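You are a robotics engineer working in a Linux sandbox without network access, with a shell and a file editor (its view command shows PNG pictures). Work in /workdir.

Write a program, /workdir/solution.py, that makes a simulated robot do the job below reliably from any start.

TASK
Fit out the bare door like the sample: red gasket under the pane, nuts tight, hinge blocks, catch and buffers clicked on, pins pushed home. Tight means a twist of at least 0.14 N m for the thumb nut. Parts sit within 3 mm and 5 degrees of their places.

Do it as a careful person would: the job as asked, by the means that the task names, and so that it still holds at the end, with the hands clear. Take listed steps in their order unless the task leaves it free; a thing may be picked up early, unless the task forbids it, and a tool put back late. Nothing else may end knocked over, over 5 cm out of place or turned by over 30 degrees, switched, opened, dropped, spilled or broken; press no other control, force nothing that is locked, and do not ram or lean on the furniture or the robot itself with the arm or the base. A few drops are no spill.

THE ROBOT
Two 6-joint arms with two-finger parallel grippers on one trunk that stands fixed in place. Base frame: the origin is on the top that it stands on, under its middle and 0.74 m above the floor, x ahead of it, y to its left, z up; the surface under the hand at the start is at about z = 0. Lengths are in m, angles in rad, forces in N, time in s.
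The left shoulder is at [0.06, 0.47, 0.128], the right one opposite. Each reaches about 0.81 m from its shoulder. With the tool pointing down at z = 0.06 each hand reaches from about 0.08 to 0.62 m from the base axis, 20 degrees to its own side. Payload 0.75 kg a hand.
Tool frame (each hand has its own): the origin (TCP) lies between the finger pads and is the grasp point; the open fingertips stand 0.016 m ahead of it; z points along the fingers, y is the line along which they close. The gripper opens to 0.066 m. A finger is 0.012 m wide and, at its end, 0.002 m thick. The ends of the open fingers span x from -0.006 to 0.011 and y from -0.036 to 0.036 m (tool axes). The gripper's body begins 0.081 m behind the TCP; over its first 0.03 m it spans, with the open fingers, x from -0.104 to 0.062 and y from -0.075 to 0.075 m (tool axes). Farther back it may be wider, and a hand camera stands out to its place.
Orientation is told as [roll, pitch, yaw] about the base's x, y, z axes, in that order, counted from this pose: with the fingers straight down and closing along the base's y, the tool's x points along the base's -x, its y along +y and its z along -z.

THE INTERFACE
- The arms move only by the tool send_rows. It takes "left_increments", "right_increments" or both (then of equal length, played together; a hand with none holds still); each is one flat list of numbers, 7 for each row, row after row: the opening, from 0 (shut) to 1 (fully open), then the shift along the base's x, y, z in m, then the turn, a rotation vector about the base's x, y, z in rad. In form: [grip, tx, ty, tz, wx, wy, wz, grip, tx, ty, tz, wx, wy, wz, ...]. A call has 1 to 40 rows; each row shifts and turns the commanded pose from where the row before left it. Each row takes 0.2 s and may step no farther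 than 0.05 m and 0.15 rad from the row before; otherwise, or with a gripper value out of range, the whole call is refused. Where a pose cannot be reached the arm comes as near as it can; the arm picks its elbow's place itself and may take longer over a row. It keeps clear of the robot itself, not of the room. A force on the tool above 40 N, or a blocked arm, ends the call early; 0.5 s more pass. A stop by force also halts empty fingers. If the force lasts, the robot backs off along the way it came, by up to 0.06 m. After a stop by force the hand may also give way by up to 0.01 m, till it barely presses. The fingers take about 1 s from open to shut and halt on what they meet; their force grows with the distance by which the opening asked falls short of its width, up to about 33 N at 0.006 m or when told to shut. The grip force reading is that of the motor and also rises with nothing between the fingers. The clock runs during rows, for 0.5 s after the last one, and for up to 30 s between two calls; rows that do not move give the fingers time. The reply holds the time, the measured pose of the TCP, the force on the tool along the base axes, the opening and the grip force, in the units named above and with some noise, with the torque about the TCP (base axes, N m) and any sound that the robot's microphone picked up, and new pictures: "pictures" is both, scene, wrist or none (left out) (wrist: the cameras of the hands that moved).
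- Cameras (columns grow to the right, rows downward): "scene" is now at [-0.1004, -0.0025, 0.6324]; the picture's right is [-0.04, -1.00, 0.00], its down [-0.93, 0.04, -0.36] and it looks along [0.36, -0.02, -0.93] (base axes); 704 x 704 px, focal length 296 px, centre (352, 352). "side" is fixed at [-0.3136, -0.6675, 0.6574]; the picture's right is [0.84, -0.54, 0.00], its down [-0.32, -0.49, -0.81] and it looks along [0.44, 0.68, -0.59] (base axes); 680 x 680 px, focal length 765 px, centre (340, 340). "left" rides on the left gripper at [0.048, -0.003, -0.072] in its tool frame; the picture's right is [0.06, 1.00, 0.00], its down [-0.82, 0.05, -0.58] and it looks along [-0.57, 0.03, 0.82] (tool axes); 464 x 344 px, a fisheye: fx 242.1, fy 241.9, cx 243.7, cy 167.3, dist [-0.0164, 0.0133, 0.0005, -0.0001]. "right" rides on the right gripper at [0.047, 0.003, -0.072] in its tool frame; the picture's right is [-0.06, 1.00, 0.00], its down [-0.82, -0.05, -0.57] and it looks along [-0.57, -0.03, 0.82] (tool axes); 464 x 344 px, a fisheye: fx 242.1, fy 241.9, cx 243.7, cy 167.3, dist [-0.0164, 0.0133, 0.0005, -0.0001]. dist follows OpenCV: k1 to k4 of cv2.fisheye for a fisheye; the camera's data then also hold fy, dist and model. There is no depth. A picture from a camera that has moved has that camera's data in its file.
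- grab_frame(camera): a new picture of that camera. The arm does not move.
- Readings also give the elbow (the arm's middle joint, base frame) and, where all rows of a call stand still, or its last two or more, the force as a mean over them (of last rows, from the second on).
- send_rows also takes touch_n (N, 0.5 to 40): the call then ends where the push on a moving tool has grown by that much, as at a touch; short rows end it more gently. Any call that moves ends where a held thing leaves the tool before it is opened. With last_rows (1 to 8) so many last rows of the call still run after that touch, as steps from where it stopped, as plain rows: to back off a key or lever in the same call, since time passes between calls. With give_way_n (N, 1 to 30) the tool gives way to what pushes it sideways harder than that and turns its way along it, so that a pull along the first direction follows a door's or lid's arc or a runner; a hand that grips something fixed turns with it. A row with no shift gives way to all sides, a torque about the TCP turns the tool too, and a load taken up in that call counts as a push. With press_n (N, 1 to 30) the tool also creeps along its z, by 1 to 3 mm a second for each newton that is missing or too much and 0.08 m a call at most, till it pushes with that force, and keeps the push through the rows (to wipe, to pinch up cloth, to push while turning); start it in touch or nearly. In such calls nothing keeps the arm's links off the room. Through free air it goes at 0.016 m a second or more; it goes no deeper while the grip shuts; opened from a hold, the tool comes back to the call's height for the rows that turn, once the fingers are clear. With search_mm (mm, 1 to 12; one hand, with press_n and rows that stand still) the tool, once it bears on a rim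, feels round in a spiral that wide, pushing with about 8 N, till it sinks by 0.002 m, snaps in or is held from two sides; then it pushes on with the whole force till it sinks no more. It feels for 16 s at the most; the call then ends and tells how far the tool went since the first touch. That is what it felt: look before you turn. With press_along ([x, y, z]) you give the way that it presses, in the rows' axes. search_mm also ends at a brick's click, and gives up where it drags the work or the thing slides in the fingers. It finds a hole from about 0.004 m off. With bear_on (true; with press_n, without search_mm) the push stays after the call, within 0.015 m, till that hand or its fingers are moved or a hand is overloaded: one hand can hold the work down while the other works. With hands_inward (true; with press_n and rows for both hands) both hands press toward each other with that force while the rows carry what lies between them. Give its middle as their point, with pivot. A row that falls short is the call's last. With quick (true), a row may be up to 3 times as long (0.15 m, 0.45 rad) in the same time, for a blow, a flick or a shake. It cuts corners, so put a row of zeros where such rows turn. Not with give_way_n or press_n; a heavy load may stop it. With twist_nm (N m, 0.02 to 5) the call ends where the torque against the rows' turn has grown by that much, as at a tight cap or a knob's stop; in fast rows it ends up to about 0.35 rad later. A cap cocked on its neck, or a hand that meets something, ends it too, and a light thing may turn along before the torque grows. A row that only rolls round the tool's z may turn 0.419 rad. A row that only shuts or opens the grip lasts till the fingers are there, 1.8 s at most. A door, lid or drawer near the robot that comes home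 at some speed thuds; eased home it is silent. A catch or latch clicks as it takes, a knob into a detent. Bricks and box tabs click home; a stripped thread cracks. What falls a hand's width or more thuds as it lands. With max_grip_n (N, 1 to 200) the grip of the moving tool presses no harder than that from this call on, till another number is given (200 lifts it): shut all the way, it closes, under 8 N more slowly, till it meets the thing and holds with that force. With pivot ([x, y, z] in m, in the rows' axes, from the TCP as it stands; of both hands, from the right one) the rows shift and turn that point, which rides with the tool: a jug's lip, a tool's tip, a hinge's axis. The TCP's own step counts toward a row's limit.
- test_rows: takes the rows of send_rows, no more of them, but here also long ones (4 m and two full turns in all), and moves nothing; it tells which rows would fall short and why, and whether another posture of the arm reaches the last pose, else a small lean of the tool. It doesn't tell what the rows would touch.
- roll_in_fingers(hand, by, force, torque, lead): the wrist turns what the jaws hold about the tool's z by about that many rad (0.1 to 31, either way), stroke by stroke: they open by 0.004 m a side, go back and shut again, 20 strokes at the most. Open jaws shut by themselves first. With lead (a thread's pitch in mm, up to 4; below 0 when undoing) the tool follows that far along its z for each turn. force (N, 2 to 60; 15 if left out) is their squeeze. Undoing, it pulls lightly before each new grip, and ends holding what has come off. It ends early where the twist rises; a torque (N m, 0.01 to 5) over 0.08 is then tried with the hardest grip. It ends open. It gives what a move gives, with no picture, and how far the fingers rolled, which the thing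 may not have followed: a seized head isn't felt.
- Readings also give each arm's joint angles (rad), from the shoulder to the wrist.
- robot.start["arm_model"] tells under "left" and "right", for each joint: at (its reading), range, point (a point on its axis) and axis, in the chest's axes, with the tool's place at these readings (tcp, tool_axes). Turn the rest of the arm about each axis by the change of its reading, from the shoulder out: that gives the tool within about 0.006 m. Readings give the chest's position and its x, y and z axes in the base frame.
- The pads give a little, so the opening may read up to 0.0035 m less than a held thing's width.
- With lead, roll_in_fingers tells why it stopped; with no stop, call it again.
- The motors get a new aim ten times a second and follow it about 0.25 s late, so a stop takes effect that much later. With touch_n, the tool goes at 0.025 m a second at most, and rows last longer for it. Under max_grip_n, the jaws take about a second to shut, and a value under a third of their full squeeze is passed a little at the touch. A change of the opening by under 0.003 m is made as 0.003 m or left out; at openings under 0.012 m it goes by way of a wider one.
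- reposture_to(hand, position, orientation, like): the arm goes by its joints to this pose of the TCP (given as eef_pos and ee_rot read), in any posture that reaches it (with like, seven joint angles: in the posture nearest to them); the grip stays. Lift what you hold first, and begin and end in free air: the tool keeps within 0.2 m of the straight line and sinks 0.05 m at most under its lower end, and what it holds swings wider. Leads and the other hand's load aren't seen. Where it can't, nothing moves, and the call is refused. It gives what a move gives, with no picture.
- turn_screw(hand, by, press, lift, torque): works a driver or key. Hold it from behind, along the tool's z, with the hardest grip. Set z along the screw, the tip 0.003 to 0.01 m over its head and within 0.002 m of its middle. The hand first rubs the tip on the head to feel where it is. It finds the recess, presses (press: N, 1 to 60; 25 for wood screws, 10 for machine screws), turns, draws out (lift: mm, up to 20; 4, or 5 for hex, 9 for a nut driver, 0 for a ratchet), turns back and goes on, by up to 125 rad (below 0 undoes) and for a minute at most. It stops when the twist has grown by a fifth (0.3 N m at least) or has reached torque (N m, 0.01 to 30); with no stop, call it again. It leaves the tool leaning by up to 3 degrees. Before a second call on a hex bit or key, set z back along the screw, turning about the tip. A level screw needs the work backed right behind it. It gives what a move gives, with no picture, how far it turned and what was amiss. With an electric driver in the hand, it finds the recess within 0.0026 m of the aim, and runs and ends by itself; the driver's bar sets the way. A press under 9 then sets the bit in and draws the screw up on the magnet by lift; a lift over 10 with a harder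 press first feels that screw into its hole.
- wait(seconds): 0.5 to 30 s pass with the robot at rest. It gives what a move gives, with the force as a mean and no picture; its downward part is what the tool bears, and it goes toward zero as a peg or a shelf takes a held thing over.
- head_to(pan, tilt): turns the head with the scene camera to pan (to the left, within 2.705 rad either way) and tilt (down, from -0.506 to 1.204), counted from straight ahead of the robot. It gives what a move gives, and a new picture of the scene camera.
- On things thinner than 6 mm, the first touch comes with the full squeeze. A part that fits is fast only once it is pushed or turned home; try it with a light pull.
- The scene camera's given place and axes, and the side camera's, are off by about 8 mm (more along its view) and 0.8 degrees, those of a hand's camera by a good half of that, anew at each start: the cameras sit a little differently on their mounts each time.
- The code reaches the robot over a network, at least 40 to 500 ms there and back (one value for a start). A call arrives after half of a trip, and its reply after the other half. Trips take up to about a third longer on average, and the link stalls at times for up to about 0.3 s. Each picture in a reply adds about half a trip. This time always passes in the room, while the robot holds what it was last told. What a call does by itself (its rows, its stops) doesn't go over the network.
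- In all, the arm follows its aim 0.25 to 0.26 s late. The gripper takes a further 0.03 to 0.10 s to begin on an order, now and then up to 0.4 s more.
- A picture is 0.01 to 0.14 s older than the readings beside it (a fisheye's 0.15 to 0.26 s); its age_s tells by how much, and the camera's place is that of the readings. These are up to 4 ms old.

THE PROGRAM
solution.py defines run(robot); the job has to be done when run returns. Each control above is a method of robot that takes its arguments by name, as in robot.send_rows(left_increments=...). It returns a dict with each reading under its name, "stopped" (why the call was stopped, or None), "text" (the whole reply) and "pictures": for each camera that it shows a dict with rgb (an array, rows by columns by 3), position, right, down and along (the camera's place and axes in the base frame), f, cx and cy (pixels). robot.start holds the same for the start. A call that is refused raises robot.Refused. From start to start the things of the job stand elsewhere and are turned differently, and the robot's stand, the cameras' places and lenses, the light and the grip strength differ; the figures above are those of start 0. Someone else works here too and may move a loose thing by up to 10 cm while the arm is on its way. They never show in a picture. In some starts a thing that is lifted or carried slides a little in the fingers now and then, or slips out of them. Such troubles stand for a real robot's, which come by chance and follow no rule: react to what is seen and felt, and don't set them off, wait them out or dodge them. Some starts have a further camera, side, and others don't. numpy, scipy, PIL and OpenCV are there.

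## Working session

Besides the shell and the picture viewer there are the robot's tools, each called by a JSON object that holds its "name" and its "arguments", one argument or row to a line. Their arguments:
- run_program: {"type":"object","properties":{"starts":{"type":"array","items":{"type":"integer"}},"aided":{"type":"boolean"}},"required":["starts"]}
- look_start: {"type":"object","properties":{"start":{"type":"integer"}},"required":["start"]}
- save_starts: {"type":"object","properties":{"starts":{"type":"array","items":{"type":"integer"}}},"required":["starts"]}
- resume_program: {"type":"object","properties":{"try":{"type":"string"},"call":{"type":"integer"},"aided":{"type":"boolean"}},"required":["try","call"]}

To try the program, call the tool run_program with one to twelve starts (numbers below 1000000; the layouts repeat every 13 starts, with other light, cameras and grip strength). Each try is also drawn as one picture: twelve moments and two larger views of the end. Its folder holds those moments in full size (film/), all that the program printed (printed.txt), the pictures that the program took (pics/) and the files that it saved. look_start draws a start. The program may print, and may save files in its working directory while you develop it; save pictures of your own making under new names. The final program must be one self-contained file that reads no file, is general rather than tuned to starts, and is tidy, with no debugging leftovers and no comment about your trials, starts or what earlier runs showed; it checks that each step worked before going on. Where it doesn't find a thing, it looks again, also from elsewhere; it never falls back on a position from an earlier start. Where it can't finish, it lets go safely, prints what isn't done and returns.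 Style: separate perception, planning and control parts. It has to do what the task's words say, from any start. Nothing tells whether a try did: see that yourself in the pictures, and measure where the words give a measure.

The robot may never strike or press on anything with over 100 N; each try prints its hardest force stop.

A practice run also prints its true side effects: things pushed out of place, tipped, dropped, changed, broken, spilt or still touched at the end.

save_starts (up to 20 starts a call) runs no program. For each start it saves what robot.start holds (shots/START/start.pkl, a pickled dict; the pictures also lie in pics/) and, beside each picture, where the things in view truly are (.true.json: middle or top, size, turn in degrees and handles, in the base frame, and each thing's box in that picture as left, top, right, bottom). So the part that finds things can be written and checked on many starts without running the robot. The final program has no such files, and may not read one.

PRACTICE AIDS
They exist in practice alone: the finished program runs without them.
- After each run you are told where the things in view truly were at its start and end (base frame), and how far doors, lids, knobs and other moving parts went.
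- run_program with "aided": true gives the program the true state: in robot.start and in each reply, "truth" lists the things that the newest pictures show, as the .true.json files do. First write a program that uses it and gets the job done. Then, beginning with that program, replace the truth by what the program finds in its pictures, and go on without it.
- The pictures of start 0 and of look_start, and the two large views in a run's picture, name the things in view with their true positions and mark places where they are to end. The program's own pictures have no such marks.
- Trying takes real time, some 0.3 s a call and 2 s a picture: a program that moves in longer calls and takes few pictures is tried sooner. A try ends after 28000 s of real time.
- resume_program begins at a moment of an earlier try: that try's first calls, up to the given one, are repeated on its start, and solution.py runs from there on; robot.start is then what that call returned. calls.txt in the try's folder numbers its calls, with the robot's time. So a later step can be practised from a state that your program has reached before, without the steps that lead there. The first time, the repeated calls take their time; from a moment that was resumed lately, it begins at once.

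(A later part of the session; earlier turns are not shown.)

```bash
cd /workdir && cat src/65_fitter.py
```

```text
# ======================================================================================================
# Control: handling the parts
# ======================================================================================================

class Lost(Trouble):
    """A part is not where it should be. If it has strayed, `part` tells about where to look for it."""

    def __init__(self, message, part=None):
        super().__init__(message)
        self.part = part


class Handler:
    """Picks parts up, watches them in the hand and sets them down."""

    GASKET_GRIP = 0.033     # the gasket gives way, so it is held by width

    # Offsets, along and across, at which a part is tried on its guides, one after the other.
    TRIALS = [(0, 0)] * 3 + [(radius * np.cos(angle), radius * np.sin(angle))
                             for radius, count in ((0.0011, 6), (0.002, 7))
                             for angle in 2 * np.pi * 0.43 * np.arange(count)]

    def __init__(self, rig, lookout):
        self.rig, self.lookout, self.calibration = rig, lookout, rig.calibration
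        self.stand = lookout.bench.stand

    def close_in(self, arm, part):
        """Bring the open hand over a part, following it if it is moved. Gives the part and the grasp."""
        kind = part.kind
        for _ in range(4):
            arm.opening, place = FULL_OPENING, part.pose[:3, 3]
            plan = plan_grasp(arm, self.stand, part, height=0.11)
            view = arm.look(*plan[1]) if plan else None
            part = view and self.lookout.recognise(arm, view, part)
            if not part:
                view, part = self.lookout.look_for(arm, kind, place)
            if not part:
                raise Lost(f"the {kind.name} is not where it was seen")
            plan = plan_grasp(arm, self.stand, part, view)
            if not plan:
                raise Trouble(f"the {kind.name} is out of the {arm.side} hand's reach")
            grasp, route = plan
            note('  grasp turn %.0f lean %.1f crowd %.2f' % (np.degrees(grasp.turn), grasp.lean, crowding(view, part, grasp)), len(route))  #DEV
            arm.opening = grasp.opening
            above = raised(part.pose @ grasp.tool, max(kind.size[2] - kind.tips + 0.012, 0.025))
            found = self.lookout.locate(arm, arm.look(*route, above), part)
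            if found:
                return found, grasp
        raise Lost(f"the {kind.name} cannot be made out")

    def take(self, arm, part):
        self.rig.other(arm).park()
        self.rig.robot.tag = 'take ' + part.kind.name; note('TAKE', arm.side, part.kind.name, part.pose[:3, 3] * 1e3)  #DEV
        part, grasp = self.close_in(arm, part)
        kind, goal = part.kind, raised(part.pose @ grasp.tool, arm.overhang)
        arm.aim(goal, FINGERTIPS, 0.005 * UP)
        for _ in range(4):
            arm.steer(FINGERTIPS, goal)
            if abs(arm.miss(goal)[2]) < 0.001:
                break
        arm.grip(self.GASKET_GRIP if kind is GASKET else 0)
        note('  gripped w %.1f' % (arm.width * 1e3), 'miss', arm.miss(goal) * 1e3, 'F', arm.force)  #DEV
        planned = inverse(grasp.tool)
        arm.held = nudged(planned, gap(planned, inverse(arm.pose) @ part.pose) * [1, 0, 1, 0, 1, 0])
        if kind.round:
            arm.held = arm.held @ flat(0, 0, 0, grasp.turn)
        arm.grasp, arm.origin = grasp, replace(part, pose=arm.pose @ arm.held)
        self.lookout.bench.forget(part)
        self.check_hold(arm, arm.look(raised(arm.pose, 0.015), hover(arm.pose), step=0.02), doubt=4)

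    def check_hold(self, arm, view, doubt=1):
        """See that the part is still in the hand, and how it lies there."""
        def fit(slide, tilt, reaches):
            along_pads = np.abs(arm.held[:3, :3].T)
            spread = np.r_[along_pads @ [slide, 0.0002 * doubt, slide],
                           along_pads @ [0.005, 0.005 if kind is NUT else tilt, 0.005 * doubt]]
            return fit_pose(view, shape, arm.pose @ arm.held, spread, reaches)

        kind, lying = arm.grasp.kind, arm.pose @ arm.held
        shape = replace(kind, size=(kind.size[0], arm.width, kind.size[2])) if kind is GASKET else kind
        still, slid = fit(0.00025 * doubt, 0.005 * doubt, (4, 3, 2)), fit(0.004, 0.15, (14, 7, 4, 2))
        note('  held', *('| %s %s' % (' '.join(fs(f).split(' ', 4)[:4]), f.values * 1e3 if f else '') for f in (still, slid)), 'w %.1f' % (arm.width * 1e3))  #DEV
        if arm.width < 0.6 * arm.grasp.width or (kind is GASKET and not (still or slid)):
            arm.grasp = None
            raise Lost(f"the {kind.name} has left the hand", Part(kind, flat(*lying[:2, 3], 0, yaw_of(lying)), "mat"))
        margin = 0.3 if on_door(self.calibration.door, lying[:3, 3], 0.03) else 0.08    # shadows there mislead
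        if slid and slid.share > 0.8 and (not still or still.surprise > 25 or slid.share > still.share + margin):
            note('  SLID')  #DEV
            arm.held = arm.held @ nudged(np.eye(4), slid.values)
        elif still and still.share > 0.8:
            arm.held = arm.held @ nudged(np.eye(4), still.values)

    def goal(self, arm, pose):
        """The tool's pose that has the held part at a pose in the door's frame."""
        return self.calibration.door @ pose @ inverse(arm.held)

    def short_of(self, arm, pose):
        """The held part's place in the frame of its seat."""
        return (inverse(self.calibration.door @ pose) @ arm.pose @ arm.held)[:3, 3]

    def present(self, arm, seat, short):
        """Bring the part to a shift short of its seat, looking at the door and at the part. Gives the seat's pose."""
        self.rig.robot.tag = 'place ' + seat.kind.name; note('PLACE', arm.side, seat)  #DEV
        for _ in range(3):
            plan = plan_seating(arm, self.stand, self.calibration.door, seat, arm.held)
            if not plan:
                raise Trouble(f"the {arm.side} hand cannot get there")
            pose = seat.pose(plan[0])
            near = pose @ frame(short)
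            if self.glance(arm, *plan[1][:-1], hover(self.goal(arm, near))) and self.glance(arm, self.goal(arm, near)):
                return pose
            self.lookout.find_door(arm)
        raise Trouble("the door cannot be made out")

    def glance(self, arm, *goals):
        view = arm.look(*goals, step=0.03 if len(goals) > 1 else 0.015)
        seen = self.lookout.see_door(arm, view)
        self.check_hold(arm, view)
        return seen

    def enter(self, arm, seat, pose):
        """Lower the part onto its guides, trying beside the spot until it goes in."""
        depth = min(0.45 * seat.entry, 0.0035)
        for number, trial in enumerate(self.TRIALS):
            if number % 5 == 1:
                self.calibration.doubt(self.calibration.DOOR, 0.001, 0.01)
                self.glance(arm, self.goal(arm, raised(pose, seat.entry + 0.01)))
            if number == 2 and seat.kind is not PANE:
                self.feel_guides(arm, seat, pose)
            foot, rim = arm.held[:3, 3], self.goal(arm, pose @ frame((*trial, seat.entry)))
            if number < 3 or number % 5 == 1:
                arm.aim(rim, foot, 0.003 * UP)
            else:
                arm.steer(foot, raised(rim, 0.003))
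            entered = arm.sink(foot, raised(rim, -depth))
            note('  enter', np.array(trial) * 1e3, 'at', self.short_of(arm, pose) * 1e3, 'tilt', arm.miss(rim)[3:] * 1e3, 'F', arm.force)  #DEV
            if entered:
                return
        raise Trouble("it does not go in")

    def feel_guides(self, arm, seat, pose):
        """Set the part down on top of its guides, well beside the spot, to learn how low it truly hangs."""
        foot = arm.held[:3, 3]
        top = self.goal(arm, frame((0, -0.0045 * np.sign(seat.place[1] + 1e-6), seat.entry)) @ pose)
        arm.move(raised(arm.pose, 0.012), step=0.006)
        arm.aim(top, foot, 0.008 * UP)
        if not arm.sink(foot, raised(top, -0.005)):
            error = self.short_of(arm, pose)[2] + 0.0005 - seat.entry
            note('  FELT error %.1f' % (error * 1e3))  #DEV
            arm.held = arm.held @ frame((0, 0, -error))
        arm.move(raised(arm.pose, 0.006), step=0.006)

    def lower(self, arm, pose):
        """Lower the part until it rests."""
        for _ in range(8):
            height = self.short_of(arm, pose)[2]
            arm.move(self.goal(arm, raised(pose, max(height - 0.007, -0.002))), step=0.003)
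            note('  lower', self.short_of(arm, pose) * 1e3, 'F', arm.force)  #DEV
            now = self.short_of(arm, pose)[2]
            if now < 0 or (height - now < 0.001 and (height < 0.004 or arm.force[2] > 8)):
                return

    @staticmethod
    def release(arm, spare=0.008):
        opening, arm.grasp = arm.grasp.width + spare, None
        arm.grip(opening)

    def look_over(self, arm, seat):
        """Bring the empty hand to above a seat, and look down at the door."""
        here, door = arm.pose, self.calibration.door
        route = [raised(here, 0.02)] * int(here[2, 3] < 0.07) + [hover(here, 0.09)]
        if length(apply(door, seat.place)[:2] - here[:2, 3]) > 0.06:
            plan = plan_seating(arm, self.stand, door, seat, inverse(Grasp(seat.kind).tool))
            if not plan:
                raise Trouble(f"the {arm.side} hand cannot get there")
            arm.move(*plan[1])
            route = [hover(arm.pose, 0.09)]
        return self.lookout.look_at_door(arm, *route, step=0.012)

    def pass_on(self, arm, taker):
        """Lay the part on the pane for the taker. Gives it as it lies there."""
        kind = arm.grasp.kind
        seat = passing_seat(kind, self.calibration.door, arm, taker)
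        self.lower(arm, self.present(arm, seat, (0, 0, 0.026)))
        lying = arm.pose @ arm.held
        self.release(arm, 0.01)
        arm.move(raised(arm.pose, 0.02), hover(arm.pose), step=0.012)
        return Part(kind, flat(*lying[:2, 3], 0, yaw_of(lying)) @ kind.lying_on("green"), "green")

    def put_back(self, arm):
        """Lay the part down where it was taken from. Gives it as it lies there."""
        goal = arm.origin.pose @ inverse(arm.held)
        route = plan_route(arm, self.stand, goal, arm.opening)
        if route:
            arm.move(*route, raised(goal, 0.015))
            arm.aim(goal, FINGERTIPS, 0.005 * UP)
        else:
            goal = raised(arm.pose, -(arm.pose @ arm.held)[2, 3])
        arm.sink(FINGERTIPS, raised(goal, 0.001))
        self.release(arm)
        arm.move(raised(arm.pose, 0.02), hover(arm.pose), step=0.012)
        return arm.origin


# ======================================================================================================
# Control: fitting the parts
#
# Each way of fitting has two steps: put, which leaves the held part on its seat, and finish, which makes
# it fast and checks it, and may be repeated.
# ======================================================================================================

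class Laying(Handler):
    """The gasket, the pane and the glazing bars."""

    def put(self, arm, seat):
        pose = self.present(arm, seat, (0, 0, max(seat.entry + 0.007, STUD_Z + 0.006 - seat.place[2])))
        if seat.kind is GASKET:     # it springs open between its guides; the fingertips keep out of the window
            foot, goal = arm.held[:3, 3], self.goal(arm, raised(pose, 0.002))
            arm.aim(raised(goal, 0.004), foot, 0.007 * UP)
            arm.steer(foot, raised(goal, 0.004))
            arm.steer(foot, goal)
            note('  gasket at', self.short_of(arm, pose) * 1e3, 'F', arm.force)  #DEV
        else:
            self.enter(arm, seat, pose)
            self.lower(arm, pose)
        self.calibration.window_open = False
        self.release(arm, 0.005 if seat.kind is GASKET else 0.008)

    def finish(self, arm, seat):
        view = self.look_over(arm, seat)
        for again in (False, True):
            if again:
                view = self.lookout.look_at_door(arm, self.lookout.over_door(arm, 0, 0.03, 0.1, -0.7))
            pose = self.calibration.door @ seat.pose()
            fit = fit_pose(view, seat.kind, pose, [0.002, 0.002, 0.002, 0.03, 0.03, 0.03], (8, 4, 2))
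            note('  SEATED', fs(fit), fit.values * 1e3 if fit else '')  #DEV
            if fit and fit.share > 0.55 and np.all(np.abs(fit.values) < [0.0027, 0.0027, 0.003, 0.08, 0.04, 0.05]):
                return
        pose = pose @ nudged(np.eye(4), fit.values if fit else np.zeros(6))
        raise Lost("it does not lie in its place", Part(seat.kind, pose, "steel", propped=True))


class Clicking(Handler):
    """The hinge blocks, the catch and the buffers."""

    def snaps(self, arm, forces):
        """Press down, harder each time, until a snap is heard."""
        for force in forces:
            if self.rig.heard("snap"):
                break
            arm.press(force)
            note('  press', force, 'z %.1f' % (1e3 * arm.pose[2, 3]), 'F', arm.force)  #DEV
        arm.press(1)
        return self.rig.heard("snap")

    def put(self, arm, seat):
        pose = self.present(arm, seat, (0, 0, 0.018))
        self.rig.sounds.clear()
        self.enter(arm, seat, pose)
        self.snaps(arm, (15, 21))
        note('  relaxed', self.short_of(arm, pose) * 1e3, 'F', arm.force)  #DEV
        self.release(arm, 0.007)

    def finish(self, arm, seat):
        """If it has not snapped on yet, press it from above with shut fingers."""
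        self.look_over(arm, seat)
        if not self.rig.heard("snap"):
            top = apply(self.calibration.door @ seat.pose(), (0, 0, seat.kind.size[2] + arm.overhang))
            goal = hand_pose(*top, yaw_of(arm.pose @ FINGERS_DOWN)) @ frame(-FINGERTIPS)
            arm.opening = 0
            arm.move(raised(goal, 0.015), step=0.012)
            snapped = arm.touch(raised(goal, 0.002)) and self.snaps(arm, (21, 27, 33))
            note('  pressed from above', snapped, arm.miss(goal) * 1e3)  #DEV
            arm.move(raised(arm.pose, 0.015), hover(arm.pose), step=0.015)
            if not snapped:
                raise Lost("it does not snap on", Part(seat.kind, self.calibration.door @ seat.pose(), "steel"))


class Screwing(Handler):
    """The thumb nuts. Twists are counted beyond the drag of the wrist and of the thread."""

    TIGHT, AMPLE = 0.14, 0.2    # N m; weak fingers slip before the twist is ample, and then try several times
    TURNS = 6                   # about as many lie between the thread's start and the glazing bar
    OPENING = 0.034

    def __init__(self, rig, lookout):
        super().__init__(rig, lookout)
        self.stroke = None      # the least and the greatest roll of the wrist
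        self.turned, self.drags, self.twists, self.stiff = 0.0, [0.07], [], False

    def put(self, arm, seat):
        self.present(arm, seat, (0, 0, 0.02))
        self.stroke = first, last = plan_stroke(arm, self.stand)
        note('  stroke %.2f %.2f' % (first, last))  #DEV
        if last - first < 1.5:
            raise Trouble("there is no room to turn it")
        arm.roll_to(min(first + 2.6, last), still=1)
        arm.find_axis(first)
        pose = seat.pose(yaw_of(inverse(self.calibration.door) @ arm.pose @ arm.held))
        self.glance(arm, self.goal(arm, raised(pose, 0.02)))
        self.enter(arm, seat, pose)
        if self.short_of(arm, pose)[2] > 0.0058 and arm.force[2] < 5:
            arm.steer(arm.held[:3, 3], self.goal(arm, raised(pose, 0.004)))
        arm.ease_off()
        arm.grasp, self.turned, self.twists, self.stiff = None, 0.0, [], False

    @property
    def tight(self):
        best = max(self.twists, default=0)
        return best > self.AMPLE or len(self.twists) >= (3 if best > self.TIGHT else 6)

    def finish(self, arm, seat):
        """Run the nut down its stud, stroke by stroke, and tighten it."""
        def say(text): note('  ', text, (inverse(self.calibration.door @ seat.pose()) @ arm.pose @ frame((0, 0, TIP)))[:3, 3] * 1e3 - [0, 0, arm.overhang * 1e3], 'lean', arm.pose[:2, 2] * 1e3, 'roll %.2f' % arm.roll, 'F', arm.force, 'Tz %.3f' % arm.torque[2], 'w %.1f' % (arm.width * 1e3))  #DEV
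        say('rests')  #DEV
        if not self.grips(arm) and self.height(arm, seat) is None:
            raise Lost("it is not on its stud", Part(NUT, self.calibration.door @ seat.pose(), "steel"))
        first, last = self.stroke
        for _ in range(int(2 * np.pi * (self.TURNS + 2) / (last - first)) + 7):
            if self.tight:
                break
            if not self.grips(arm):
                self.grip_anew(arm, seat, first)
                say('regripped')  #DEV
            if not self.stiff:
                self.stiff = bool(arm.roll_to(last, 0.2, twist_nm=0.1)["stopped"])
                say('stopped' if self.stiff else 'turned')  #DEV
                self.drags += [arm.torque[2]] * (not self.stiff)
            if self.stiff and arm.roll < last - 0.5:
                self.tighten(arm)
            self.turned += arm.roll - first
            self.let_go(arm, seat)
        else:
            raise Trouble("it does not get tight")
        height = self.height(arm, seat)
        note('  SEATED turns %.2f' % (self.turned / 2 / np.pi), 'twists', np.array(self.twists) * 1e3)  #DEV
        if self.turned < 2 * np.pi * (self.TURNS - 0.7) and (height is None or height > 0.0025):
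            self.twists = []
            raise Trouble("it jams before it is down")
        if max(self.twists) < self.TIGHT:
            print(f"The {seat} slips in the fingers at {max(self.twists):.2f} N m.")

    @staticmethod
    def grips(arm):
        return arm.opening == 0 and arm.width > 0.6 * NUT.size[0]

    def height(self, arm, seat):
        """Look from above how high the nut stands over the glazing bar. None if it is not on its stud."""
        arm.opening = self.OPENING
        view = self.look_over(arm, seat)
        for again in (False, True):
            if again:
                view = self.lookout.look_at_door(arm, hover(arm.pose @ flat(0.015, 0), 0.11))
            pose = raised(self.calibration.door @ seat.pose(), 0.002)
            fit = fit_pose(view, NUT, pose, [3e-4, 3e-4, 0.004, 0.005, 0.005, 0], (8, 4, 2))
            note('  nut height', fs(fit), fit.values * 1e3 + [0, 0, 2, 0, 0, 0] if fit else '')  #DEV
            if fit and fit.share > 0.5:
                return 0.002 + fit.values[2]
        return None

    def tips_over_bar(self, arm, seat, height, point):
        """The upright pose that has a point of the tool on the stud's axis, at a height over the glazing bar."""
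        place = apply(self.calibration.door, seat.place) + UP * (height + arm.overhang)
        return hand_pose(*place, yaw_of(arm.pose @ FINGERS_DOWN)) @ frame(-point)

    def let_go(self, arm, seat):
        """Open the fingers and lift them well off the glazing bar; first off the nut if they have slipped from it."""
        arm.ease_off()
        if not self.grips(arm):
            arm.move(raised(arm.pose, 0.02), step=0.008)
        arm.grip(self.OPENING)
        rise = arm.miss(self.tips_over_bar(arm, seat, 0.011, TIP * UP))[2]
        if rise > 0.003:
            arm.steer(TIP * UP, raised(arm.pose, rise))

    def grip_anew(self, arm, seat, roll):
        """Roll back, and shut the fingers round the nut again, wherever the door has crept.

        To spin it, it is taken on the wrist's axis; to tighten it, deep in the middle of the pads."""
        self.calibration.doubt(self.calibration.DOOR, 0.001, 0.01)
        if not self.lookout.see_door(arm, arm.view(arm.roll_to(roll, still=2, pictures="wrist"))):
            self.look_over(arm, seat)
        point, height = (FINGERTIPS, 0.005) if self.stiff else (TIP * UP, 0.0065)
        goal = self.tips_over_bar(arm, seat, height, point)
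        miss = arm.miss(goal, point)
        lean = miss[3:5] - arm.fine_turns(miss[:3], miss[5], point)[1]
        if length(lean) > 0.03 or length(miss[:2]) > 0.006 or miss[2] < -0.02:
            arm.move(raised(arm.pose, max(0.018 + miss[2], 0)), step=0.008)
            arm.aim(goal, point, 0.018 * UP)
            arm.steer(point, raised(goal, 0.016))
        for _ in range(4):
            miss = arm.miss(goal, point)
            note('    centre', miss * 1e3)  #DEV
            if length(miss[:2]) < 0.0009 and abs(miss[2]) < 0.0025:
                break
            arm.steer(point, raised(goal, -miss[2] * (abs(miss[2]) < 0.0025)))
        arm.grip(0)
        if not self.grips(arm):
            raise Trouble("the fingers miss it")

    def tighten(self, arm):
        """Turn on in small steps, until the twist is ample or the fingers have slipped over one of the nut's edges."""
        felt, twist = [], 0.0
        while len(felt) < 17 and twist < self.AMPLE and arm.roll < 2.95 and self.grips(arm):
            arm.roll_to(arm.roll + 0.04, still=1)
            felt.append(arm.torque[2] - np.median(self.drags))
            twist = max(twist, np.sum(felt[-3:]) / 3)
        note('   felt', np.round(np.array(felt) * 1e2).astype(int), 'twist %.3f' % twist, 'drag %.3f' % np.median(self.drags), 'w %.1f' % (arm.width * 1e3))  #DEV
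        if twist > 0.09:
            self.twists.append(twist)
        elif self.grips(arm) and not self.twists:
            self.stiff = False


class Pinning(Handler):
    """The hinge pins. The other hand holds the door down while a pin is pushed."""

    def __init__(self, rig, lookout):
        super().__init__(rig, lookout)
        self.shortfall = 0.0    # how far the pin has still to go

    def hold_door(self, arm, seat, other):
        """Press the door down by its other hinge block, leaning away from the other hand's pose."""
        door, end = self.calibration.door, -np.sign(seat.place[0])
        spot = apply(door, (end * 0.102, seat.place[1], FLOOR_Z + BLOCK.size[2]))
        plan = plan_hold(arm, self.stand, spot, other)
        if not plan:
            raise Trouble("no hand can hold the door down")
        goal, route = plan
        arm.opening = 0
        self.lookout.see_door(arm, arm.look(*route, raised(goal, 0.02)))
        goal = self.calibration.door @ inverse(door) @ goal
        if not arm.touch(raised(goal, arm.overhang)):
            raise Trouble("the other hand misses the hinge block")
        note('  helper miss', arm.miss(goal) * 1e3, 'F', arm.force)  #DEV
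        arm.press(20, unit(0.3 * end * door[:3, 0] - UP), rows=10, bear_on=True)
        note('  helper miss', arm.miss(goal) * 1e3, 'F', arm.force)  #DEV

    def shove(self, arm, along, forces, distance):
        """Push along a direction with one force after the other, until the hand has gone the distance."""
        start = apply(arm.pose, FINGERTIPS)
        for force in forces:
            arm.press(force, along, rows=10)
            note('  shove', force, 'gone %.1f' % (1e3 * (apply(arm.pose, FINGERTIPS) - start) @ along), (apply(arm.pose, FINGERTIPS) - start) * 1e3, 'F', arm.force, 'helper', self.rig.other(arm).force)  #DEV
            if (apply(arm.pose, FINGERTIPS) - start) @ along > distance:
                break
        arm.press(1, along)

    def put(self, arm, seat):
        """Find the hole with the pin's tip, and push the pin in as far as the fingers let it."""
        pose = self.present(arm, seat, (-seat.entry - 0.006, 0, 0))
        self.hold_door(self.rig.other(arm), seat, self.goal(arm, pose @ flat(-seat.entry, 0)))
        self.glance(arm, arm.pose)
        for trial in self.TRIALS:
            tip, along = apply(arm.held, (PIN_TIP, 0, PIN.size[2] / 2)), (self.calibration.door @ pose)[:3, 0]
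            rim = self.goal(arm, pose @ frame((-seat.entry, *trial)))
            arm.aim(rim, tip, -0.004 * along)
            arm.steer(tip, frame(-0.002 * along) @ rim)
            note('  pin before', np.array(trial) * 1e3, arm.miss(rim, tip) * 1e3, 'F', arm.force)  #DEV
            arm.steer(tip, frame(0.005 * along) @ rim)
            note('  pin touch', arm.miss(rim, tip) * 1e3, 'F', arm.force)  #DEV
            self.shove(arm, along, (8, 13, 15), 0.02 + arm.miss(rim, tip)[:3] @ along)
            self.calibration.doubt(self.calibration.DOOR, 0.003, 0.02)
            self.glance(arm, arm.pose)
            self.shortfall = -self.short_of(arm, pose)[0]
            note('  pin short', self.short_of(arm, pose) * 1e3)  #DEV
            if self.shortfall < seat.entry - 0.009:
                self.release(arm)
                return
            arm.move(self.goal(arm, pose @ flat(-seat.entry - 0.007, 0)), step=0.004)
        raise Trouble("it does not go in")

    def finish(self, arm, seat):
        """Push the pin home from behind its head."""
        helper = self.rig.other(arm)
        for forces in ((12, 15), (14, 20), (18, 25)):
            self.look_over(arm, seat)
            home = self.calibration.door @ seat.pose() @ flat(-0.031, 0, arm.overhang) @ Grasp(PIN).tool
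            along = (self.calibration.door @ seat.pose())[:3, 0]
            behind = frame(-(self.shortfall + 0.005) * along) @ home
            if helper.pose[2, 3] > CARRY_Z:
                self.hold_door(helper, seat, behind)
            arm.opening = 0
            arm.move(hover(behind), raised(behind, 0.018), step=0.02)
            arm.aim(behind, FINGERTIPS, 0.005 * UP)
            arm.steer(FINGERTIPS, behind)
            note('  behind', arm.miss(behind) * 1e3, 'F', arm.force)  #DEV
            self.shove(arm, along, forces, self.shortfall + 0.01)
            back = frame(-0.005 * along) @ arm.pose
            arm.move(back, raised(back, 0.03), step=0.008)
            self.shortfall = min(self.measure(arm, seat), seat.entry - 0.012)
            if self.shortfall < 0.002:
                helper.press(1)
                helper.move(raised(helper.pose, 0.03), step=0.012)
                return
        raise Trouble("it does not go home")

    def measure(self, arm, seat):
        """How far the pin has still to go."""
        plan = plan_pin_view(arm, self.stand, self.calibration.door, seat)
        if not plan:
            raise Trouble("it cannot be looked at")
        arm.opening = FULL_OPENING
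        view = self.lookout.look_at_door(arm, *plan[1], plan[0])
        shortfall = pin_shortfall(view, self.calibration.door @ seat.pose())
        note('  SEATED shortfall %.1f' % (shortfall * 1e3))  #DEV
        return shortfall
```

```bash
cd /workdir && cat src/20_view.py src/30_calib.py
```

```text
# ======================================================================================================
# Perception: pictures
# ======================================================================================================

class View:
    """A picture with its lens, the pose it was taken from, and its colours sorted by paint."""

    def __init__(self, picture):
        self.rgb = picture["rgb"].astype(np.float32)
        self.focal = np.array([picture["f"], picture.get("fy", picture["f"])])
        self.centre = np.array([picture["cx"], picture["cy"]])
        self.fisheye = np.array(picture["dist"]) if picture.get("model") == "fisheye" else None
        axes = np.array([picture["right"], picture["down"], picture["along"]]).T
        self.pose = frame(picture["position"], Rotation.from_matrix(axes).as_matrix())
        self.clear = np.ones(self.rgb.shape[:2], np.float32)    # 0 where the robot's own fingers are
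        self.paints = {}

    def project(self, points, pose=None):
        pose = self.pose if pose is None else pose
        local = (np.asarray(points) - pose[:3, 3]) @ pose[:3, :3]
        if self.fisheye is None:
            return local[..., :2] / np.maximum(local[..., 2:], 1e-3) * self.focal + self.centre
        radius = length(local[..., :2]) + 1e-12
        angle = np.arctan2(radius, local[..., 2])
        bent = angle * np.polyval(np.r_[self.fisheye[::-1], 1], np.minimum(angle, 1.5) ** 2)
        return local[..., :2] * (bent / radius)[..., None] * self.focal + self.centre

    def shows(self, pixels, margin=3):
        size = np.array(self.rgb.shape[1::-1])
        return np.all((pixels > margin) & (pixels < size - 1 - margin), axis=-1)

    @staticmethod
    def sample(image, pixels):
        grid = np.clip(pixels, -9, 9999).reshape(len(pixels), -1, 2).astype(np.float32)
        values = cv2.remap(image, grid[..., 0], grid[..., 1], cv2.INTER_LINEAR)
        return values.reshape(pixels.shape[:-1] + image.shape[2:])

    def paint(self, name):
        """Where the picture shows this paint, from 0 to 1."""
        if not self.paints:
            self.paints = sort_paints(self.rgb)
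        return self.paints[name]

    def level(self, name):
        """An image that falls where one steps off a thing of this paint."""
        red, green, blue = np.moveaxis(self.rgb, -1, 0)
        if name == "chrome":
            return self.rgb.min(-1) - self.rgb.max(-1)
        return {"steel": red, "white": red, "black": -green, "brass": red - blue, "blue": blue - green,
                "red": red - green, "green": green - np.maximum(red, blue)}[name]

    def trace(self, pixels, normals, reach, paint, beyond=None):
        """Follow each outward normal to where the paint ends. Gives these pixels and which were found."""
        steps = np.arange(-reach - 5, reach + 5.01, 0.5)
        across = normals[:, ::-1] * [1, -1]
        line = pixels[:, None] + steps[None, :, None] * normals[:, None]

        def profile(image):
            return sum(self.sample(image, line + k * across[:, None]) for k in (-1, 0, 1)) / 3

        def window(values, first, last):
            return np.mean([values[:, spots + k] for k in range(first, last + 1)], 0)

        spots = np.arange(10, len(steps) - 10)
        inner = profile(self.paint(paint))
        outer = profile(self.paint(beyond)) if beyond else 1 - inner
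        level = profile(np.ascontiguousarray(self.level(paint)))
        fall = window(level, -2, -1) - window(level, 1, 2)
        fitting = np.minimum(1, 2.5 * window(inner, -6, -1)) * window(outer, 4, 8)
        merit = np.where(fitting > 0.7, np.clip(fall, 0, None) ** 0.5, 0) / (1 + (steps[spots] / reach) ** 2)
        rows, best = np.arange(len(pixels)), merit.argmax(1)
        near = spots[best][:, None] + np.arange(-5, 5)
        drop = np.maximum(level[rows[:, None], near] - level[rows[:, None], near + 1], 0)
        drop = np.maximum(drop - 0.4 * drop.max(1, keepdims=True), 0) + 1e-9
        found = pixels + ((drop * (steps[near] + 0.25)).sum(1) / drop.sum(1))[:, None] * normals
        clear = np.minimum(self.sample(self.clear, found), self.sample(self.clear, found + 2 * normals)) > 0.99
        return found, (merit.max(1) > 0) & (fall[rows, best] > 8) & self.shows(found) & clear

    def outline(self, kind, pose):
        """The convex outline, in pixels, of a part at this pose."""
        return cv2.convexHull(self.project(apply(pose, np.vstack(kind.bodies))).astype(np.float32))[:, 0]

    def without(self, kind, pose):
        """This view with a part blanked out."""
        view = copy(self)
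        cover = cv2.fillConvexPoly(np.zeros_like(self.clear), np.round(self.outline(kind, pose)).astype(np.int32), 1)
        view.clear = self.clear * (1 - cv2.dilate(cover, np.ones((7, 7), np.uint8)))
        return view

    def normals(self, points, along, outward, pose=None):
        """Pixels of points on edges, and the edges' outward normals in the picture."""
        pixels = self.project(points, pose)
        normals = unit((self.project(points + 1e-4 * along, pose) - pixels)[:, ::-1] * [1, -1])
        side = np.sum(normals * (self.project(points + 1e-4 * outward, pose) - pixels), 1)
        return pixels, normals * np.where(side < 0, -1, 1)[:, None]


def sort_paints(rgb):
    """Masks of the paints on the bench, judged against the green of its mat."""
    red, green, blue = np.moveaxis(cv2.GaussianBlur(rgb, (0, 0), 0.7), -1, 0)
    greenness = (green - red) / (green + red + 8)
    blueness = (blue - green) / (blue + green + 8)
    matlike = (greenness > 0.1) & (greenness < 0.42) & (blueness > -0.22) & (blueness < -0.02) & (green > 55)
    enough = matlike.sum() > 300
    mat_green = np.median(green[matlike]) if enough else 125.0
    mat_greenness = np.median(greenness[matlike]) if enough else 0.25
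    mat_blueness = np.median(blueness[matlike]) if enough else -0.12
    greenish = greenness > 0.55 * mat_greenness
    blue_paint = (blueness > 0.1) & (greenness > 0.1) & (blue > 0.45 * mat_green)
    green_paint = greenish & (blueness < mat_blueness - 0.11) & (green > 0.4 * mat_green)
    black = (green < 0.42 * mat_green) | (~greenish & (green < 0.9 * mat_green))
    warm = (greenness < 0.08) & (red - blue > 0.16 * red + 8)
    red_paint = (greenness < -0.16) & (red - green > 1.2 * (green - blue) + 8)
    grey = ~greenish & ~warm & ~blue_paint
    masks = {"mat": greenish & ~blue_paint & ~green_paint & (green > 0.36 * mat_green),
             "steel": grey & (green > 0.55 * mat_green),
             "white": ~greenish & ~blue_paint & (green > 0.6 * mat_green) & (red - blue < 0.25 * red + 8),
             "black": black & ~warm & ~blue_paint & ~green_paint,
             "chrome": grey,
             "wood": warm & ~red_paint,
             "brass": (warm & ~red_paint) | (grey & (green > 1.15 * mat_green)),
             "red": red_paint,
             "blue": blue_paint,
             "green": green_paint}
    return {name: mask.astype(np.float32) for name, mask in masks.items()}


def bench_grid(centre, half, cell):
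    """Points of a level grid: rows run along x, columns along y."""
    x, y = (c + np.arange(-round(h / cell), round(h / cell) + 1) * cell for c, h in zip(centre, half))
    return np.stack(np.meshgrid(x, y, [0.0], indexing="ij"), -1)[:, :, 0]


def door_edges(window):
    """Points on the door's rim, and on its window: places, directions, outward normals, side numbers."""
    rows = []
    outlines = [(DOOR_HALF, RIM_Z, 1, 0.002)] + [(WINDOW_HALF, FLOOR_Z, -1, 0.005)] * window
    for half, height, facing, corner in outlines:
        for axis in (0, 1):
            for sign in (1, -1):
                along, outward = np.eye(3)[1 - axis], np.eye(3)[axis] * sign
                number = rows[-1][-1] + 1 if rows else 0
                for s in np.arange(corner - half[1 - axis], half[1 - axis] - corner + 1e-9, 0.002):
                    place = outward * half[axis] + along * s + UP * height
                    rows.append(np.r_[place, along, outward * facing, number])
    rows = np.array(rows)
    return rows[:, :3], rows[:, 3:6], rows[:, 6:9], rows[:, 9].astype(int)


def search_door(view, centre, reach, yaws):
    """The door's likeliest pose within reach of centre, and how much of its rim was seen (0 to 1)."""
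    cell = 0.002
    grid = bench_grid(centre, np.array(reach) + 0.16, cell)
    pixels = view.project(grid + UP * RIM_Z)
    steel, mat = (view.sample(view.paint(name), pixels) for name in ("steel", "mat"))
    points, _, outward, _ = door_edges(window=False)
    best = (-1.0, None)
    for yaw in yaws:
        score = -0.5
        for image, offset in ((steel - mat, -0.005), (mat - steel, 0.005)):
            template = np.zeros((161, 161), np.float32)
            cells = np.round(apply(flat(0, 0, 0, yaw), points + offset * outward) / cell).astype(int) + 80
            np.add.at(template, (cells[:, 0], cells[:, 1]), 0.5 / len(points))
            score = score + 0.25 + cv2.matchTemplate(image, template, cv2.TM_CCORR)
        row, column = np.unravel_index(score.argmax(), score.shape)
        if score.max() > best[0]:
            best = (score.max(), flat(*grid[row + 80, column + 80, :2], 0, yaw))
    return best[1], best[0]


def finger_edges(width):
    """Points on the outline of both fingers in the tool frame, as door_edges gives them."""
    rows = []
    for sign in (-1, 1):
        for (a, b), count, outward in zip(FINGER_EDGES, (6, 24, 20), ((0, -1, 0), (0, -1, 0), (1, 0, 0))):
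            mirror, number = np.array([1, sign, 1]), rows[-1][-1] + 1 if rows else 0
            for s in np.linspace(0, 1, count):
                place = (a + s * (b - a) + [0, width / 2, 0]) * mirror
                rows.append(np.r_[place, unit(b - a) * mirror, outward * mirror, number])
    rows = np.array(rows)
    return rows[:, :3], rows[:, 3:6], rows[:, 6:9], rows[:, 9].astype(int)


def finger_cover(view, mount, width):
    """1 where a hand's camera sees past the fingers, 0 on them and on the hand behind them."""
    clear = cv2.circle(np.zeros(view.rgb.shape[:2], np.uint8), view.centre.astype(int).tolist(), 245, 1, -1)
    _, back, ridge = FINGER_EDGES
    knuckle = 1e-3 * np.array([[18, 25, -31], [23, 28, -37], [23, 200, -38], [-20, 200, -80]])
    corners = np.vstack([back[::-1], [[-0.0013, 0, TIP], [0.0082, 0, TIP]], ridge, knuckle,
                         [[-0.04, 0, -0.08], [-0.04, -width / 2, -0.062], [-0.025, 0.006, -0.048]]])
    outline = np.vstack([np.linspace(a, b, 8) for a, b in zip(corners, np.roll(corners, -1, 0))])
    for sign in (-1, 1):
        pixels = view.project((outline + [0, width / 2, 0]) * [1, sign, 1], mount)
        cv2.fillPoly(clear, [np.round(pixels).astype(np.int32)], 0)
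    return cv2.erode(clear, np.ones((3, 3), np.uint8)).astype(np.float32)


def robust_fit(misfit, groups, mean, covariance, start, blur):
    """Most likely values for edge misfits (pixels) and a Gaussian prior; also their covariance.

    All points share an unknown bias, and each group another one; points far off count for little."""
    count, biases = len(mean), groups.max() + 2
    member = np.c_[np.eye(biases - 1)[groups], np.ones(len(groups))]
    prior = np.diag(np.r_[np.zeros(count), np.full(biases - 1, 0.3 ** -2), 0.6 ** -2])
    prior[:count, :count] = np.linalg.inv(covariance)
    values, centre = np.r_[start, np.zeros(biases)], np.r_[mean, np.zeros(biases)]
    for scale in (2 * blur, blur, blur):
        errors, jacobian = misfit(values[:count])
        errors, jacobian = errors + member @ values[count:], np.hstack([jacobian, member])
        weights = 1 / (scale ** 2 + errors ** 2)
        information = jacobian.T @ (jacobian * weights[:, None]) + prior
        values = values - np.linalg.solve(information, jacobian.T @ (weights * errors) + prior @ (values - centre))
    return values[:count], np.linalg.inv(information)[:count, :count], misfit(values[:count])[0] + values[-1]


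def part_edges(kind, eye):
    """Points on a part's outline as seen from a place in its own frame, as door_edges gives them."""
    bodies = kind.bodies
    ahead = unit(np.vstack(bodies).mean(0) - eye)
    across = np.linalg.svd(ahead[None])[2][1:]

    def flatten(points):
        return (1e3 * ((points - eye) @ across.T) / ((points - eye) @ ahead)[..., None]).astype(np.float32)

    hulls = [body[cv2.convexHull(flatten(body), returnPoints=False)[:, 0]] for body in bodies]
    rows, spacing = [], max(0.0007, kind.size[1] / 30)
    for number, hull in enumerate(hulls):
        others = [flatten(other) for other in hulls if other is not hull]
        for a, b in zip(hull, np.roll(hull, -1, 0)):
            count = max(1, int(length(b - a) / spacing))
            shares = (np.arange(count) + 0.5) / count
            direction = flatten(b) - flatten(a)
            group = 8 * number + int(np.round(np.arctan2(*direction) / (np.pi / 4))) % 8
            for point in a + shares[:, None] * (b - a):
                if all(cv2.pointPolygonTest(other, flatten(point).tolist(), True) < -8 for other in others):
                    rows.append(np.r_[point, unit(b - a), point - bodies[number].mean(0), group])
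    rows = np.array(rows)
    if kind is NUT:     # its knurled side mirrors what is round it, so the top's near edge is not sure to show
        rows = rows[np.sum(unit(rows[:, 6:8]) * unit(eye - rows[:, :3])[:, :2], 1) < 0.12]
    return rows[:, :3], rows[:, 3:6], rows[:, 6:9], rows[:, 9].astype(int)


@dataclass
class Fit:
    """Values at which a model's edges fall where a picture shows them."""
    values: np.ndarray
    covariance: np.ndarray
    surprise: float         # their squared distance from the prior, in its own spreads
    shown: np.ndarray       # how many points of each side are in clear view
    support: np.ndarray     # how many of them agree

    @property
    def share(self):
        return self.support.sum() / max(self.shown.sum(), 1)


def fit_edges(view, edges, camera_of, mean, covariance, paint, beyond, reaches, least):
    """Fit values, for which camera_of gives the camera's pose in the model's frame. None if it is not seen."""
    points, along, outward, groups = edges
    values = mean
    for reach in reaches:
        pixels, normals = view.normals(points, along, outward, camera_of(values))
        found, seen = view.trace(pixels, normals, reach, paint, beyond)
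        if seen.sum() < least:
            return None

        def misfit(at):
            camera = camera_of(at)
            errors, by_twist = slopes(lambda twist: np.sum(
                (view.project(points[seen], nudged(camera, twist)) - found[seen]) * normals[seen], 1), np.zeros(6))
            return errors, by_twist @ slopes(lambda x: gap(camera, camera_of(x)), at)[1]

        values, narrowed, errors = robust_fit(misfit, groups[seen], mean, covariance, values, max(0.5, reach / 6))
    close = np.abs(errors) < 1.4
    if close.sum() < max(least, 0.6 * len(close)):
        return None
    in_view = view.shows(pixels) & (view.sample(view.clear, pixels + 2 * normals) > 0.99)
    return Fit(values, narrowed, (values - mean) @ np.linalg.solve(covariance, values - mean),
               *(np.bincount(some, minlength=groups.max() + 1) for some in (groups[in_view], groups[seen][close])))


# ======================================================================================================
# Perception: where the hands, their cameras and the door truly are
# ======================================================================================================

class Calibration:
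    """A Kalman filter over each arm's joint errors, its camera's mount, the door's pose and that of a part."""

    OFFSETS, SAG, MOUNT, DRIFT = slice(0, 6), 6, slice(7, 13), slice(13, 19)
    ARM_SPREAD = np.r_[0.02, 0.015, 0.015, 0.04, 0.04, 0.04, 0.01, [0.005] * 3, [0.007] * 3,
                       [0.0006] * 3, [0.003] * 3]
    DOOR, PART = np.arange(38, 41), np.arange(41, 44)

    def __init__(self, start):
        self.chains = {side: Chain(start, side) for side in SIDES}
        self.slots = {side: np.arange(19) + 19 * i for i, side in enumerate(SIDES)}
        self.mounts = {side: inverse(read_pose(start, side)) @ View(start["pictures"][side]).pose for side in SIDES}
        self.state = np.zeros(44)
        self.covariance = np.diag(np.r_[self.ARM_SPREAD, self.ARM_SPREAD, np.ones(6)] ** 2)
        self.window_open = True

    @property
    def door(self):
        return self.place(self.DOOR)

    def place(self, thing):
        x, y, yaw = self.state[thing]
        return flat(x, y, 0, yaw)

    def assume(self, thing, pose, spread, turn):
        """Begin anew with the door or a part at about this pose."""
        self.state[thing] = pose[0, 3], pose[1, 3], yaw_of(pose)
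        self.covariance[thing] = self.covariance[:, thing] = 0
        self.doubt(thing, spread, turn)

    def doubt(self, thing, spread, turn):
        self.covariance[thing, thing] += np.array([spread, spread, turn]) ** 2

    def travelled(self, side, joint_change):
        """The small posture-bound part of the error is forgotten as the arm moves on."""
        keep = np.exp(-length(joint_change * [1, 1, 1, 1, 1, 0.3]) / 0.6 - 0.01)
        drift = self.slots[side][self.DRIFT]
        self.state[drift] *= keep
        self.covariance[drift] *= keep
        self.covariance[:, drift] *= keep
        self.covariance[drift, drift] += (1 - keep ** 2) * self.ARM_SPREAD[self.DRIFT] ** 2

    def joint_errors(self, own, joints):
        stretch = np.sin(joints[1] + 0.2) + np.sin(joints[1] + joints[2]) - 1.5
        return own[self.OFFSETS] + own[self.SAG] * stretch * np.eye(6)[1]

    def tool(self, side, joints, own=None):
        own = self.state[self.slots[side]] if own is None else own
        return nudged(self.chains[side].pose(joints + self.joint_errors(own, joints)), own[self.DRIFT])

    def mount(self, side, own=None):
        own = self.state[self.slots[side]] if own is None else own
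        return nudged(self.mounts[side], own[self.MOUNT])

    def camera(self, side, joints):
        return self.tool(side, joints) @ self.mount(side)

    def joints_for(self, side, goal, near):
        """The joint readings at which the tool truly stands at the goal."""
        own = self.state[self.slots[side]]
        true = self.chains[side].solve(nudged(goal, -own[self.DRIFT]), near + self.joint_errors(own, near))
        return true - self.joint_errors(own, true - self.joint_errors(own, near))

    def adopt(self, slots, values, covariance):
        """Take over sharper values for some slots of the state, and let the rest follow."""
        spread = self.covariance[np.ix_(slots, slots)]
        gain = self.covariance[:, slots] @ np.linalg.inv(spread)
        self.state = self.state + gain @ (values - self.state[slots])
        self.covariance = self.covariance - gain @ (spread - covariance) @ gain.T
        self.covariance = (self.covariance + self.covariance.T) / 2

    def learn(self, view, slots, edges, camera_of, *looks, plausible=lambda fit: True):
        """Fit some slots of the state to a picture. None if it does not show what is expected."""
        fit = fit_edges(view, edges, camera_of, self.state[slots], self.covariance[np.ix_(slots, slots)], *looks)
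        self.last = fit  #DEV
        if fit is None or fit.surprise > 50 or not plausible(fit):
            return None
        self.adopt(slots, fit.values, fit.covariance)
        return fit

    def learn_fingers(self, view, side, width):
        return self.learn(view, self.slots[side][self.MOUNT], finger_edges(width),
                          lambda twist: nudged(self.mounts[side], twist), "black", None, (30, 20, 10, 5, 3), 60)

    def seen_from(self, side, joints, thing, lie=np.eye(4)):
        """The slots on which the camera's pose in a thing's frame depends, and that pose as their function."""
        def camera_of(values):
            camera = self.tool(side, joints, values[:19]) @ self.mount(side, values[:19])
            return inverse(flat(*values[19:21], 0, values[21]) @ lie) @ camera

        return np.r_[self.slots[side], thing], camera_of

    def learn_roughly(self, side, joints, seen):
        """Take in that the door seems to stand at about this pose to a hand's camera."""
        slots, camera_of = self.seen_from(side, joints, self.DOOR)
        camera, spread = self.camera(side, joints), self.covariance[np.ix_(slots, slots)]
        error, rates = slopes(lambda values: gap(seen, camera @ inverse(camera_of(values)))[[0, 1, 5]], self.state[slots])
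        gain = spread @ rates.T @ np.linalg.inv(rates @ spread @ rates.T + np.diag([0.004, 0.004, 0.03]) ** 2)
        self.adopt(slots, self.state[slots] - gain @ error, spread - gain @ rates @ spread)

    def learn_door(self, view, side, joints, reaches=(8, 4, 3)):
        def whole(fit):
            shown, support = (counts[:4].reshape(2, 2).sum(1) for counts in (fit.shown, fit.support))
            return not np.any((shown >= 25) & (support < 0.15 * shown))

        slots, camera_of = self.seen_from(side, joints, self.DOOR)
        return self.learn(view, slots, door_edges(self.window_open), camera_of, "steel", "mat", reaches, 30,
                          plausible=whole)

    def learn_part(self, view, side, joints, kind, lie):
        slots, camera_of = self.seen_from(side, joints, self.PART, lie)
        edges = part_edges(kind, camera_of(self.state[slots])[:3, 3])
        return self.learn(view, slots, edges, camera_of, kind.paint, None, (6, 3, 2), 0.25 * len(edges[0]))


def read_pose(reply, side):
    turn = Rotation.from_euler("xyz", reply[side + "_ee_rot"]).as_matrix()
    return frame(reply[side + "_eef_pos"], turn) @ FINGERS_DOWN
```

```bash
cd /workdir && cat src/35_parts.py; cat exp/j3.py; cat tools/build.py
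```

```text
# ======================================================================================================
# Perception: the loose parts and the bench
# ======================================================================================================

def footprints(view, kind, centre, half, cell, height):
    """Outlines on the bench, in m, of the spots above which a thing of this paint and height may stand."""
    grid = bench_grid(centre, half, cell)
    image = view.paint(kind.paint) * view.clear
    levels = {PIN: (0.5,), NUT: (0.9,)}.get(kind, (0.1, 0.5, 0.9))
    cover = 1.0
    for level in levels:
        pixels = view.project(grid + UP * (height + level * kind.size[2]))
        cover = np.minimum(cover, view.sample(image, pixels) * view.shows(pixels, 0))
    mask = (cover > 0.4).astype(np.uint8)
    bridge = max(1, int((0.006 if kind in (GASKET, PANE) else 0.002) / cell / 2)) * 2 + 1
    mask = cv2.morphologyEx(mask, cv2.MORPH_CLOSE, np.ones((bridge, bridge), np.uint8))
    contours, nesting = cv2.findContours(mask, cv2.RETR_CCOMP, cv2.CHAIN_APPROX_NONE)
    return [grid[contour[:, 0, 1], contour[:, 0, 0], :2] for number, contour in enumerate(contours)
            if len(contour) > 8 and nesting[0, number, 3] < 0]


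def head_first(middle, outline):
    """The frame of a pin, from the pose of its middle and its outline."""
    local = apply(inverse(middle), np.c_[outline, np.zeros(len(outline))])
    ends = [np.ptp(local[sign * local[:, 0] > 0.008, 1]) for sign in (-1, 1)]
    return middle @ flat(0, 0, 0, 0 if ends[0] > ends[1] else np.pi) @ flat((PIN_HEAD - PIN.size[0]) / 2, 0)


def ground_round(view, kind, pose, grounds):
    """The paint that surrounds a part in the picture, or None if it is none of the grounds."""
    hull = view.outline(kind, pose)
    ring = np.vstack([np.linspace(a, b, 2 + int(length(b - a)))[1:] for a, b in zip(hull, np.roll(hull, -1, 0))])
    ring = ring + 5 * unit(ring - hull.mean(0))
    clear = view.sample(view.clear, ring) * view.shows(ring, 0)
    shares = [np.sum(view.sample(view.paint(ground), ring) * clear) / (clear.sum() + 1) for ground in grounds]
    return grounds[np.argmax(shares)] if max(shares) > 0.35 and sum(shares) > 0.55 else None


def spot_parts(view, kind, centre, half, grounds=("mat",)):
    """The parts of a kind that a picture shows within a rectangle, roughly placed, the best match first."""
    grounds = [ground for ground in grounds + ("wood",) * bool(kind.rest) if ground != kind.paint]
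    blur = length(view.pose[:3, 3] - np.r_[centre, 0]) / view.focal[0]
    cell, found = float(np.clip(blur / 2, 0.0005, 0.001)), []
    glare = 1.6 * blur * (kind.paint in ("white", "chrome"))
    for ground in grounds:
        lie = kind.lying_on(ground)
        for outline in footprints(view, kind, centre, np.array(half) + kind.size[0] / 2, cell, lie[2, 3]):
            middle, sides, angle = cv2.minAreaRect((1e3 * outline).astype(np.float32))
            size = np.array(kind.size[:2])
            misfit = length((np.sort(sides)[::-1] / 1e3 + cell - glare - size) / (0.0012 + blur + 0.04 * size))
            if misfit < 2.2:
                pose = flat(*np.array(middle) / 1e3, 0, np.radians(angle) + np.pi / 2 * (sides[1] > sides[0]))
                pose = (head_first(pose, outline) if kind is PIN else pose) @ lie
                if ground_round(view, kind, pose, grounds) == ground:
                    found.append((misfit, Part(kind, pose, ground)))
    return [part for _, part in sorted(found, key=lambda entry: entry[0])]


def fit_pose(view, kind, pose, spread, reaches=(5, 3, 2)):
    """How a part truly lies, as a twist along its own axes from the pose where it is thought to be."""
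    def camera_of(twist):
        return inverse(pose @ nudged(np.eye(4), twist)) @ view.pose

    edges = part_edges(kind, camera_of(np.zeros(6))[:3, 3])
    spread = np.r_[spread[:5], 1e-4 if kind.round else spread[5]]
    return fit_edges(view, edges, camera_of, np.zeros(6), np.diag(spread ** 2), kind.paint, None, reaches,
                     0.12 * len(edges[0]))


def pin_shortfall(view, home):
    """How far a pin stands short of its home pose, judged by its tip against the bench."""
    points = apply(home, [(PIN_TIP, y, PIN.size[2] / 2 + 0.002) for y in (-0.0005, 0, 0.0005)])
    pixels = view.project(points)
    rates = (view.project(points + 1e-3 * home[:3, 0]) - pixels) / 1e-3
    found, seen = view.trace(pixels, unit(rates), 10, "chrome")
    return np.median((np.sum((pixels - found) * rates, 1) / length(rates) ** 2)[seen]) if seen.any() else np.inf


def on_door(door, points, margin=0.0):
    return np.all(np.abs(apply(inverse(door), points)[..., :2]) < DOOR_HALF + margin, axis=-1)


class Bench:
    """What the head's camera shows: the loose parts and the stand of the sample."""

    CENTRE, HALF = (0.19, 0.0), (0.29, 0.48)

    def __init__(self, picture, door):
        view = View(picture)
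        self.camera = self.true_camera(view, door)
        self.parts = []
        self.update(picture, door)
        view.pose = self.camera
        self.stand = self.find_stand(view, door)

    @staticmethod
    def true_camera(view, door):
        """The camera's pose, corrected by the door's rim."""
        seen = search_door(view, door[:2, 3], (0.04, 0.04), yaw_of(door) + np.radians(np.arange(-4, 5)))[0]
        rough = frame((door - seen)[:3, 3]) @ view.pose
        fit = fit_edges(view, door_edges(window=False), lambda twist: inverse(door) @ nudged(rough, twist), np.zeros(6),
                        np.diag([0.008, 0.008, 0.02, 0.015, 0.015, 0.03]) ** 2, "steel", "mat", (5, 3, 2), 100)
        return nudged(rough, fit.values) if fit else rough

    def patches(self, view, paint, height):
        """The points on the bench, patch by patch, above which a paint shows at some height."""
        grid = bench_grid(self.CENTRE, self.HALF, 0.002)
        mask = (view.sample(view.paint(paint), view.project(grid + UP * height)) > 0.5).astype(np.uint8)
        count, labels = cv2.connectedComponents(cv2.morphologyEx(mask, cv2.MORPH_OPEN, np.ones((3, 3), np.uint8)))
        return [grid[labels == label] for label in range(1, count)]

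    def find_stand(self, view, door):
        """The front edge (x) and the two sides (y) of the white stand behind the door."""
        points = np.vstack([patch for patch in self.patches(view, "white", RIM_Z) if len(patch) > 1500])
        behind = (points[:, 0] > door[0, 3] + 0.05) & (np.abs(points[:, 1] - door[1, 3]) < 0.3)
        points = points[behind & ~on_door(door, points, 0.008)]
        if len(points) < 500:
            return door[0, 3] + 0.13, door[1, 3] - 0.2, door[1, 3] + 0.2
        front = np.percentile(points[:, 0], 1)
        return front, *np.percentile(points[points[:, 0] < front + 0.04, 1], (1, 99))

    def update(self, picture, door):
        """List the parts beside the door. Pins are too thin to be made out from here, but their cradle is not."""
        view = View(picture)
        view.pose = self.camera
        parts = [part for kind in KINDS if kind is not PIN for part in spot_parts(view, kind, self.CENTRE, self.HALF)]
        for patch in self.patches(view, "wood", 0.004):
            if all(65 < side < 125 for side in cv2.minAreaRect((1e3 * patch[:, :2]).astype(np.float32))[1]):
                parts += [Part(PIN, frame(patch.mean(0)) @ PIN.lying_on("wood"), "wood") for _ in range(2)]
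        self.parts = [part for part in parts if not on_door(door, part.pose[:3, 3])]

    def forget(self, part):
        """Strike the listed part that is likeliest to be this one."""
        near = [other for other in self.parts
                if other.kind is part.kind and length((other.pose - part.pose)[:2, 3]) < 0.12]
        if near and part.ground in ("mat", "wood"):
            self.parts.remove(min(near, key=lambda other: length((other.pose - part.pose)[:2, 3])))
real_run = run


def run(robot):
    global SPY
    SPY = Spy(robot)
    try:
        real_run(SPY)
        SPY.grab_frame(camera="scene")
    except Exception:
        note(traceback.format_exc())
    note('END')
import sys,glob,re
src=''.join(open(f).read() for f in sorted(glob.glob('/workdir/src/*.py')))
clean=''.join(l for l in src.splitlines(True) if not l.rstrip().endswith('#DEV'))
open('/workdir/tools/core.py','w').write(clean)
if len(sys.argv)>1: src+='\n\n'+open('/workdir/tools/devtail.py').read()+''.join('\n\n'+open(f).read() for f in sys.argv[1:])
else: src=clean
open('/workdir/solution.py','w').write(src); compile(src,'solution.py','exec')
```

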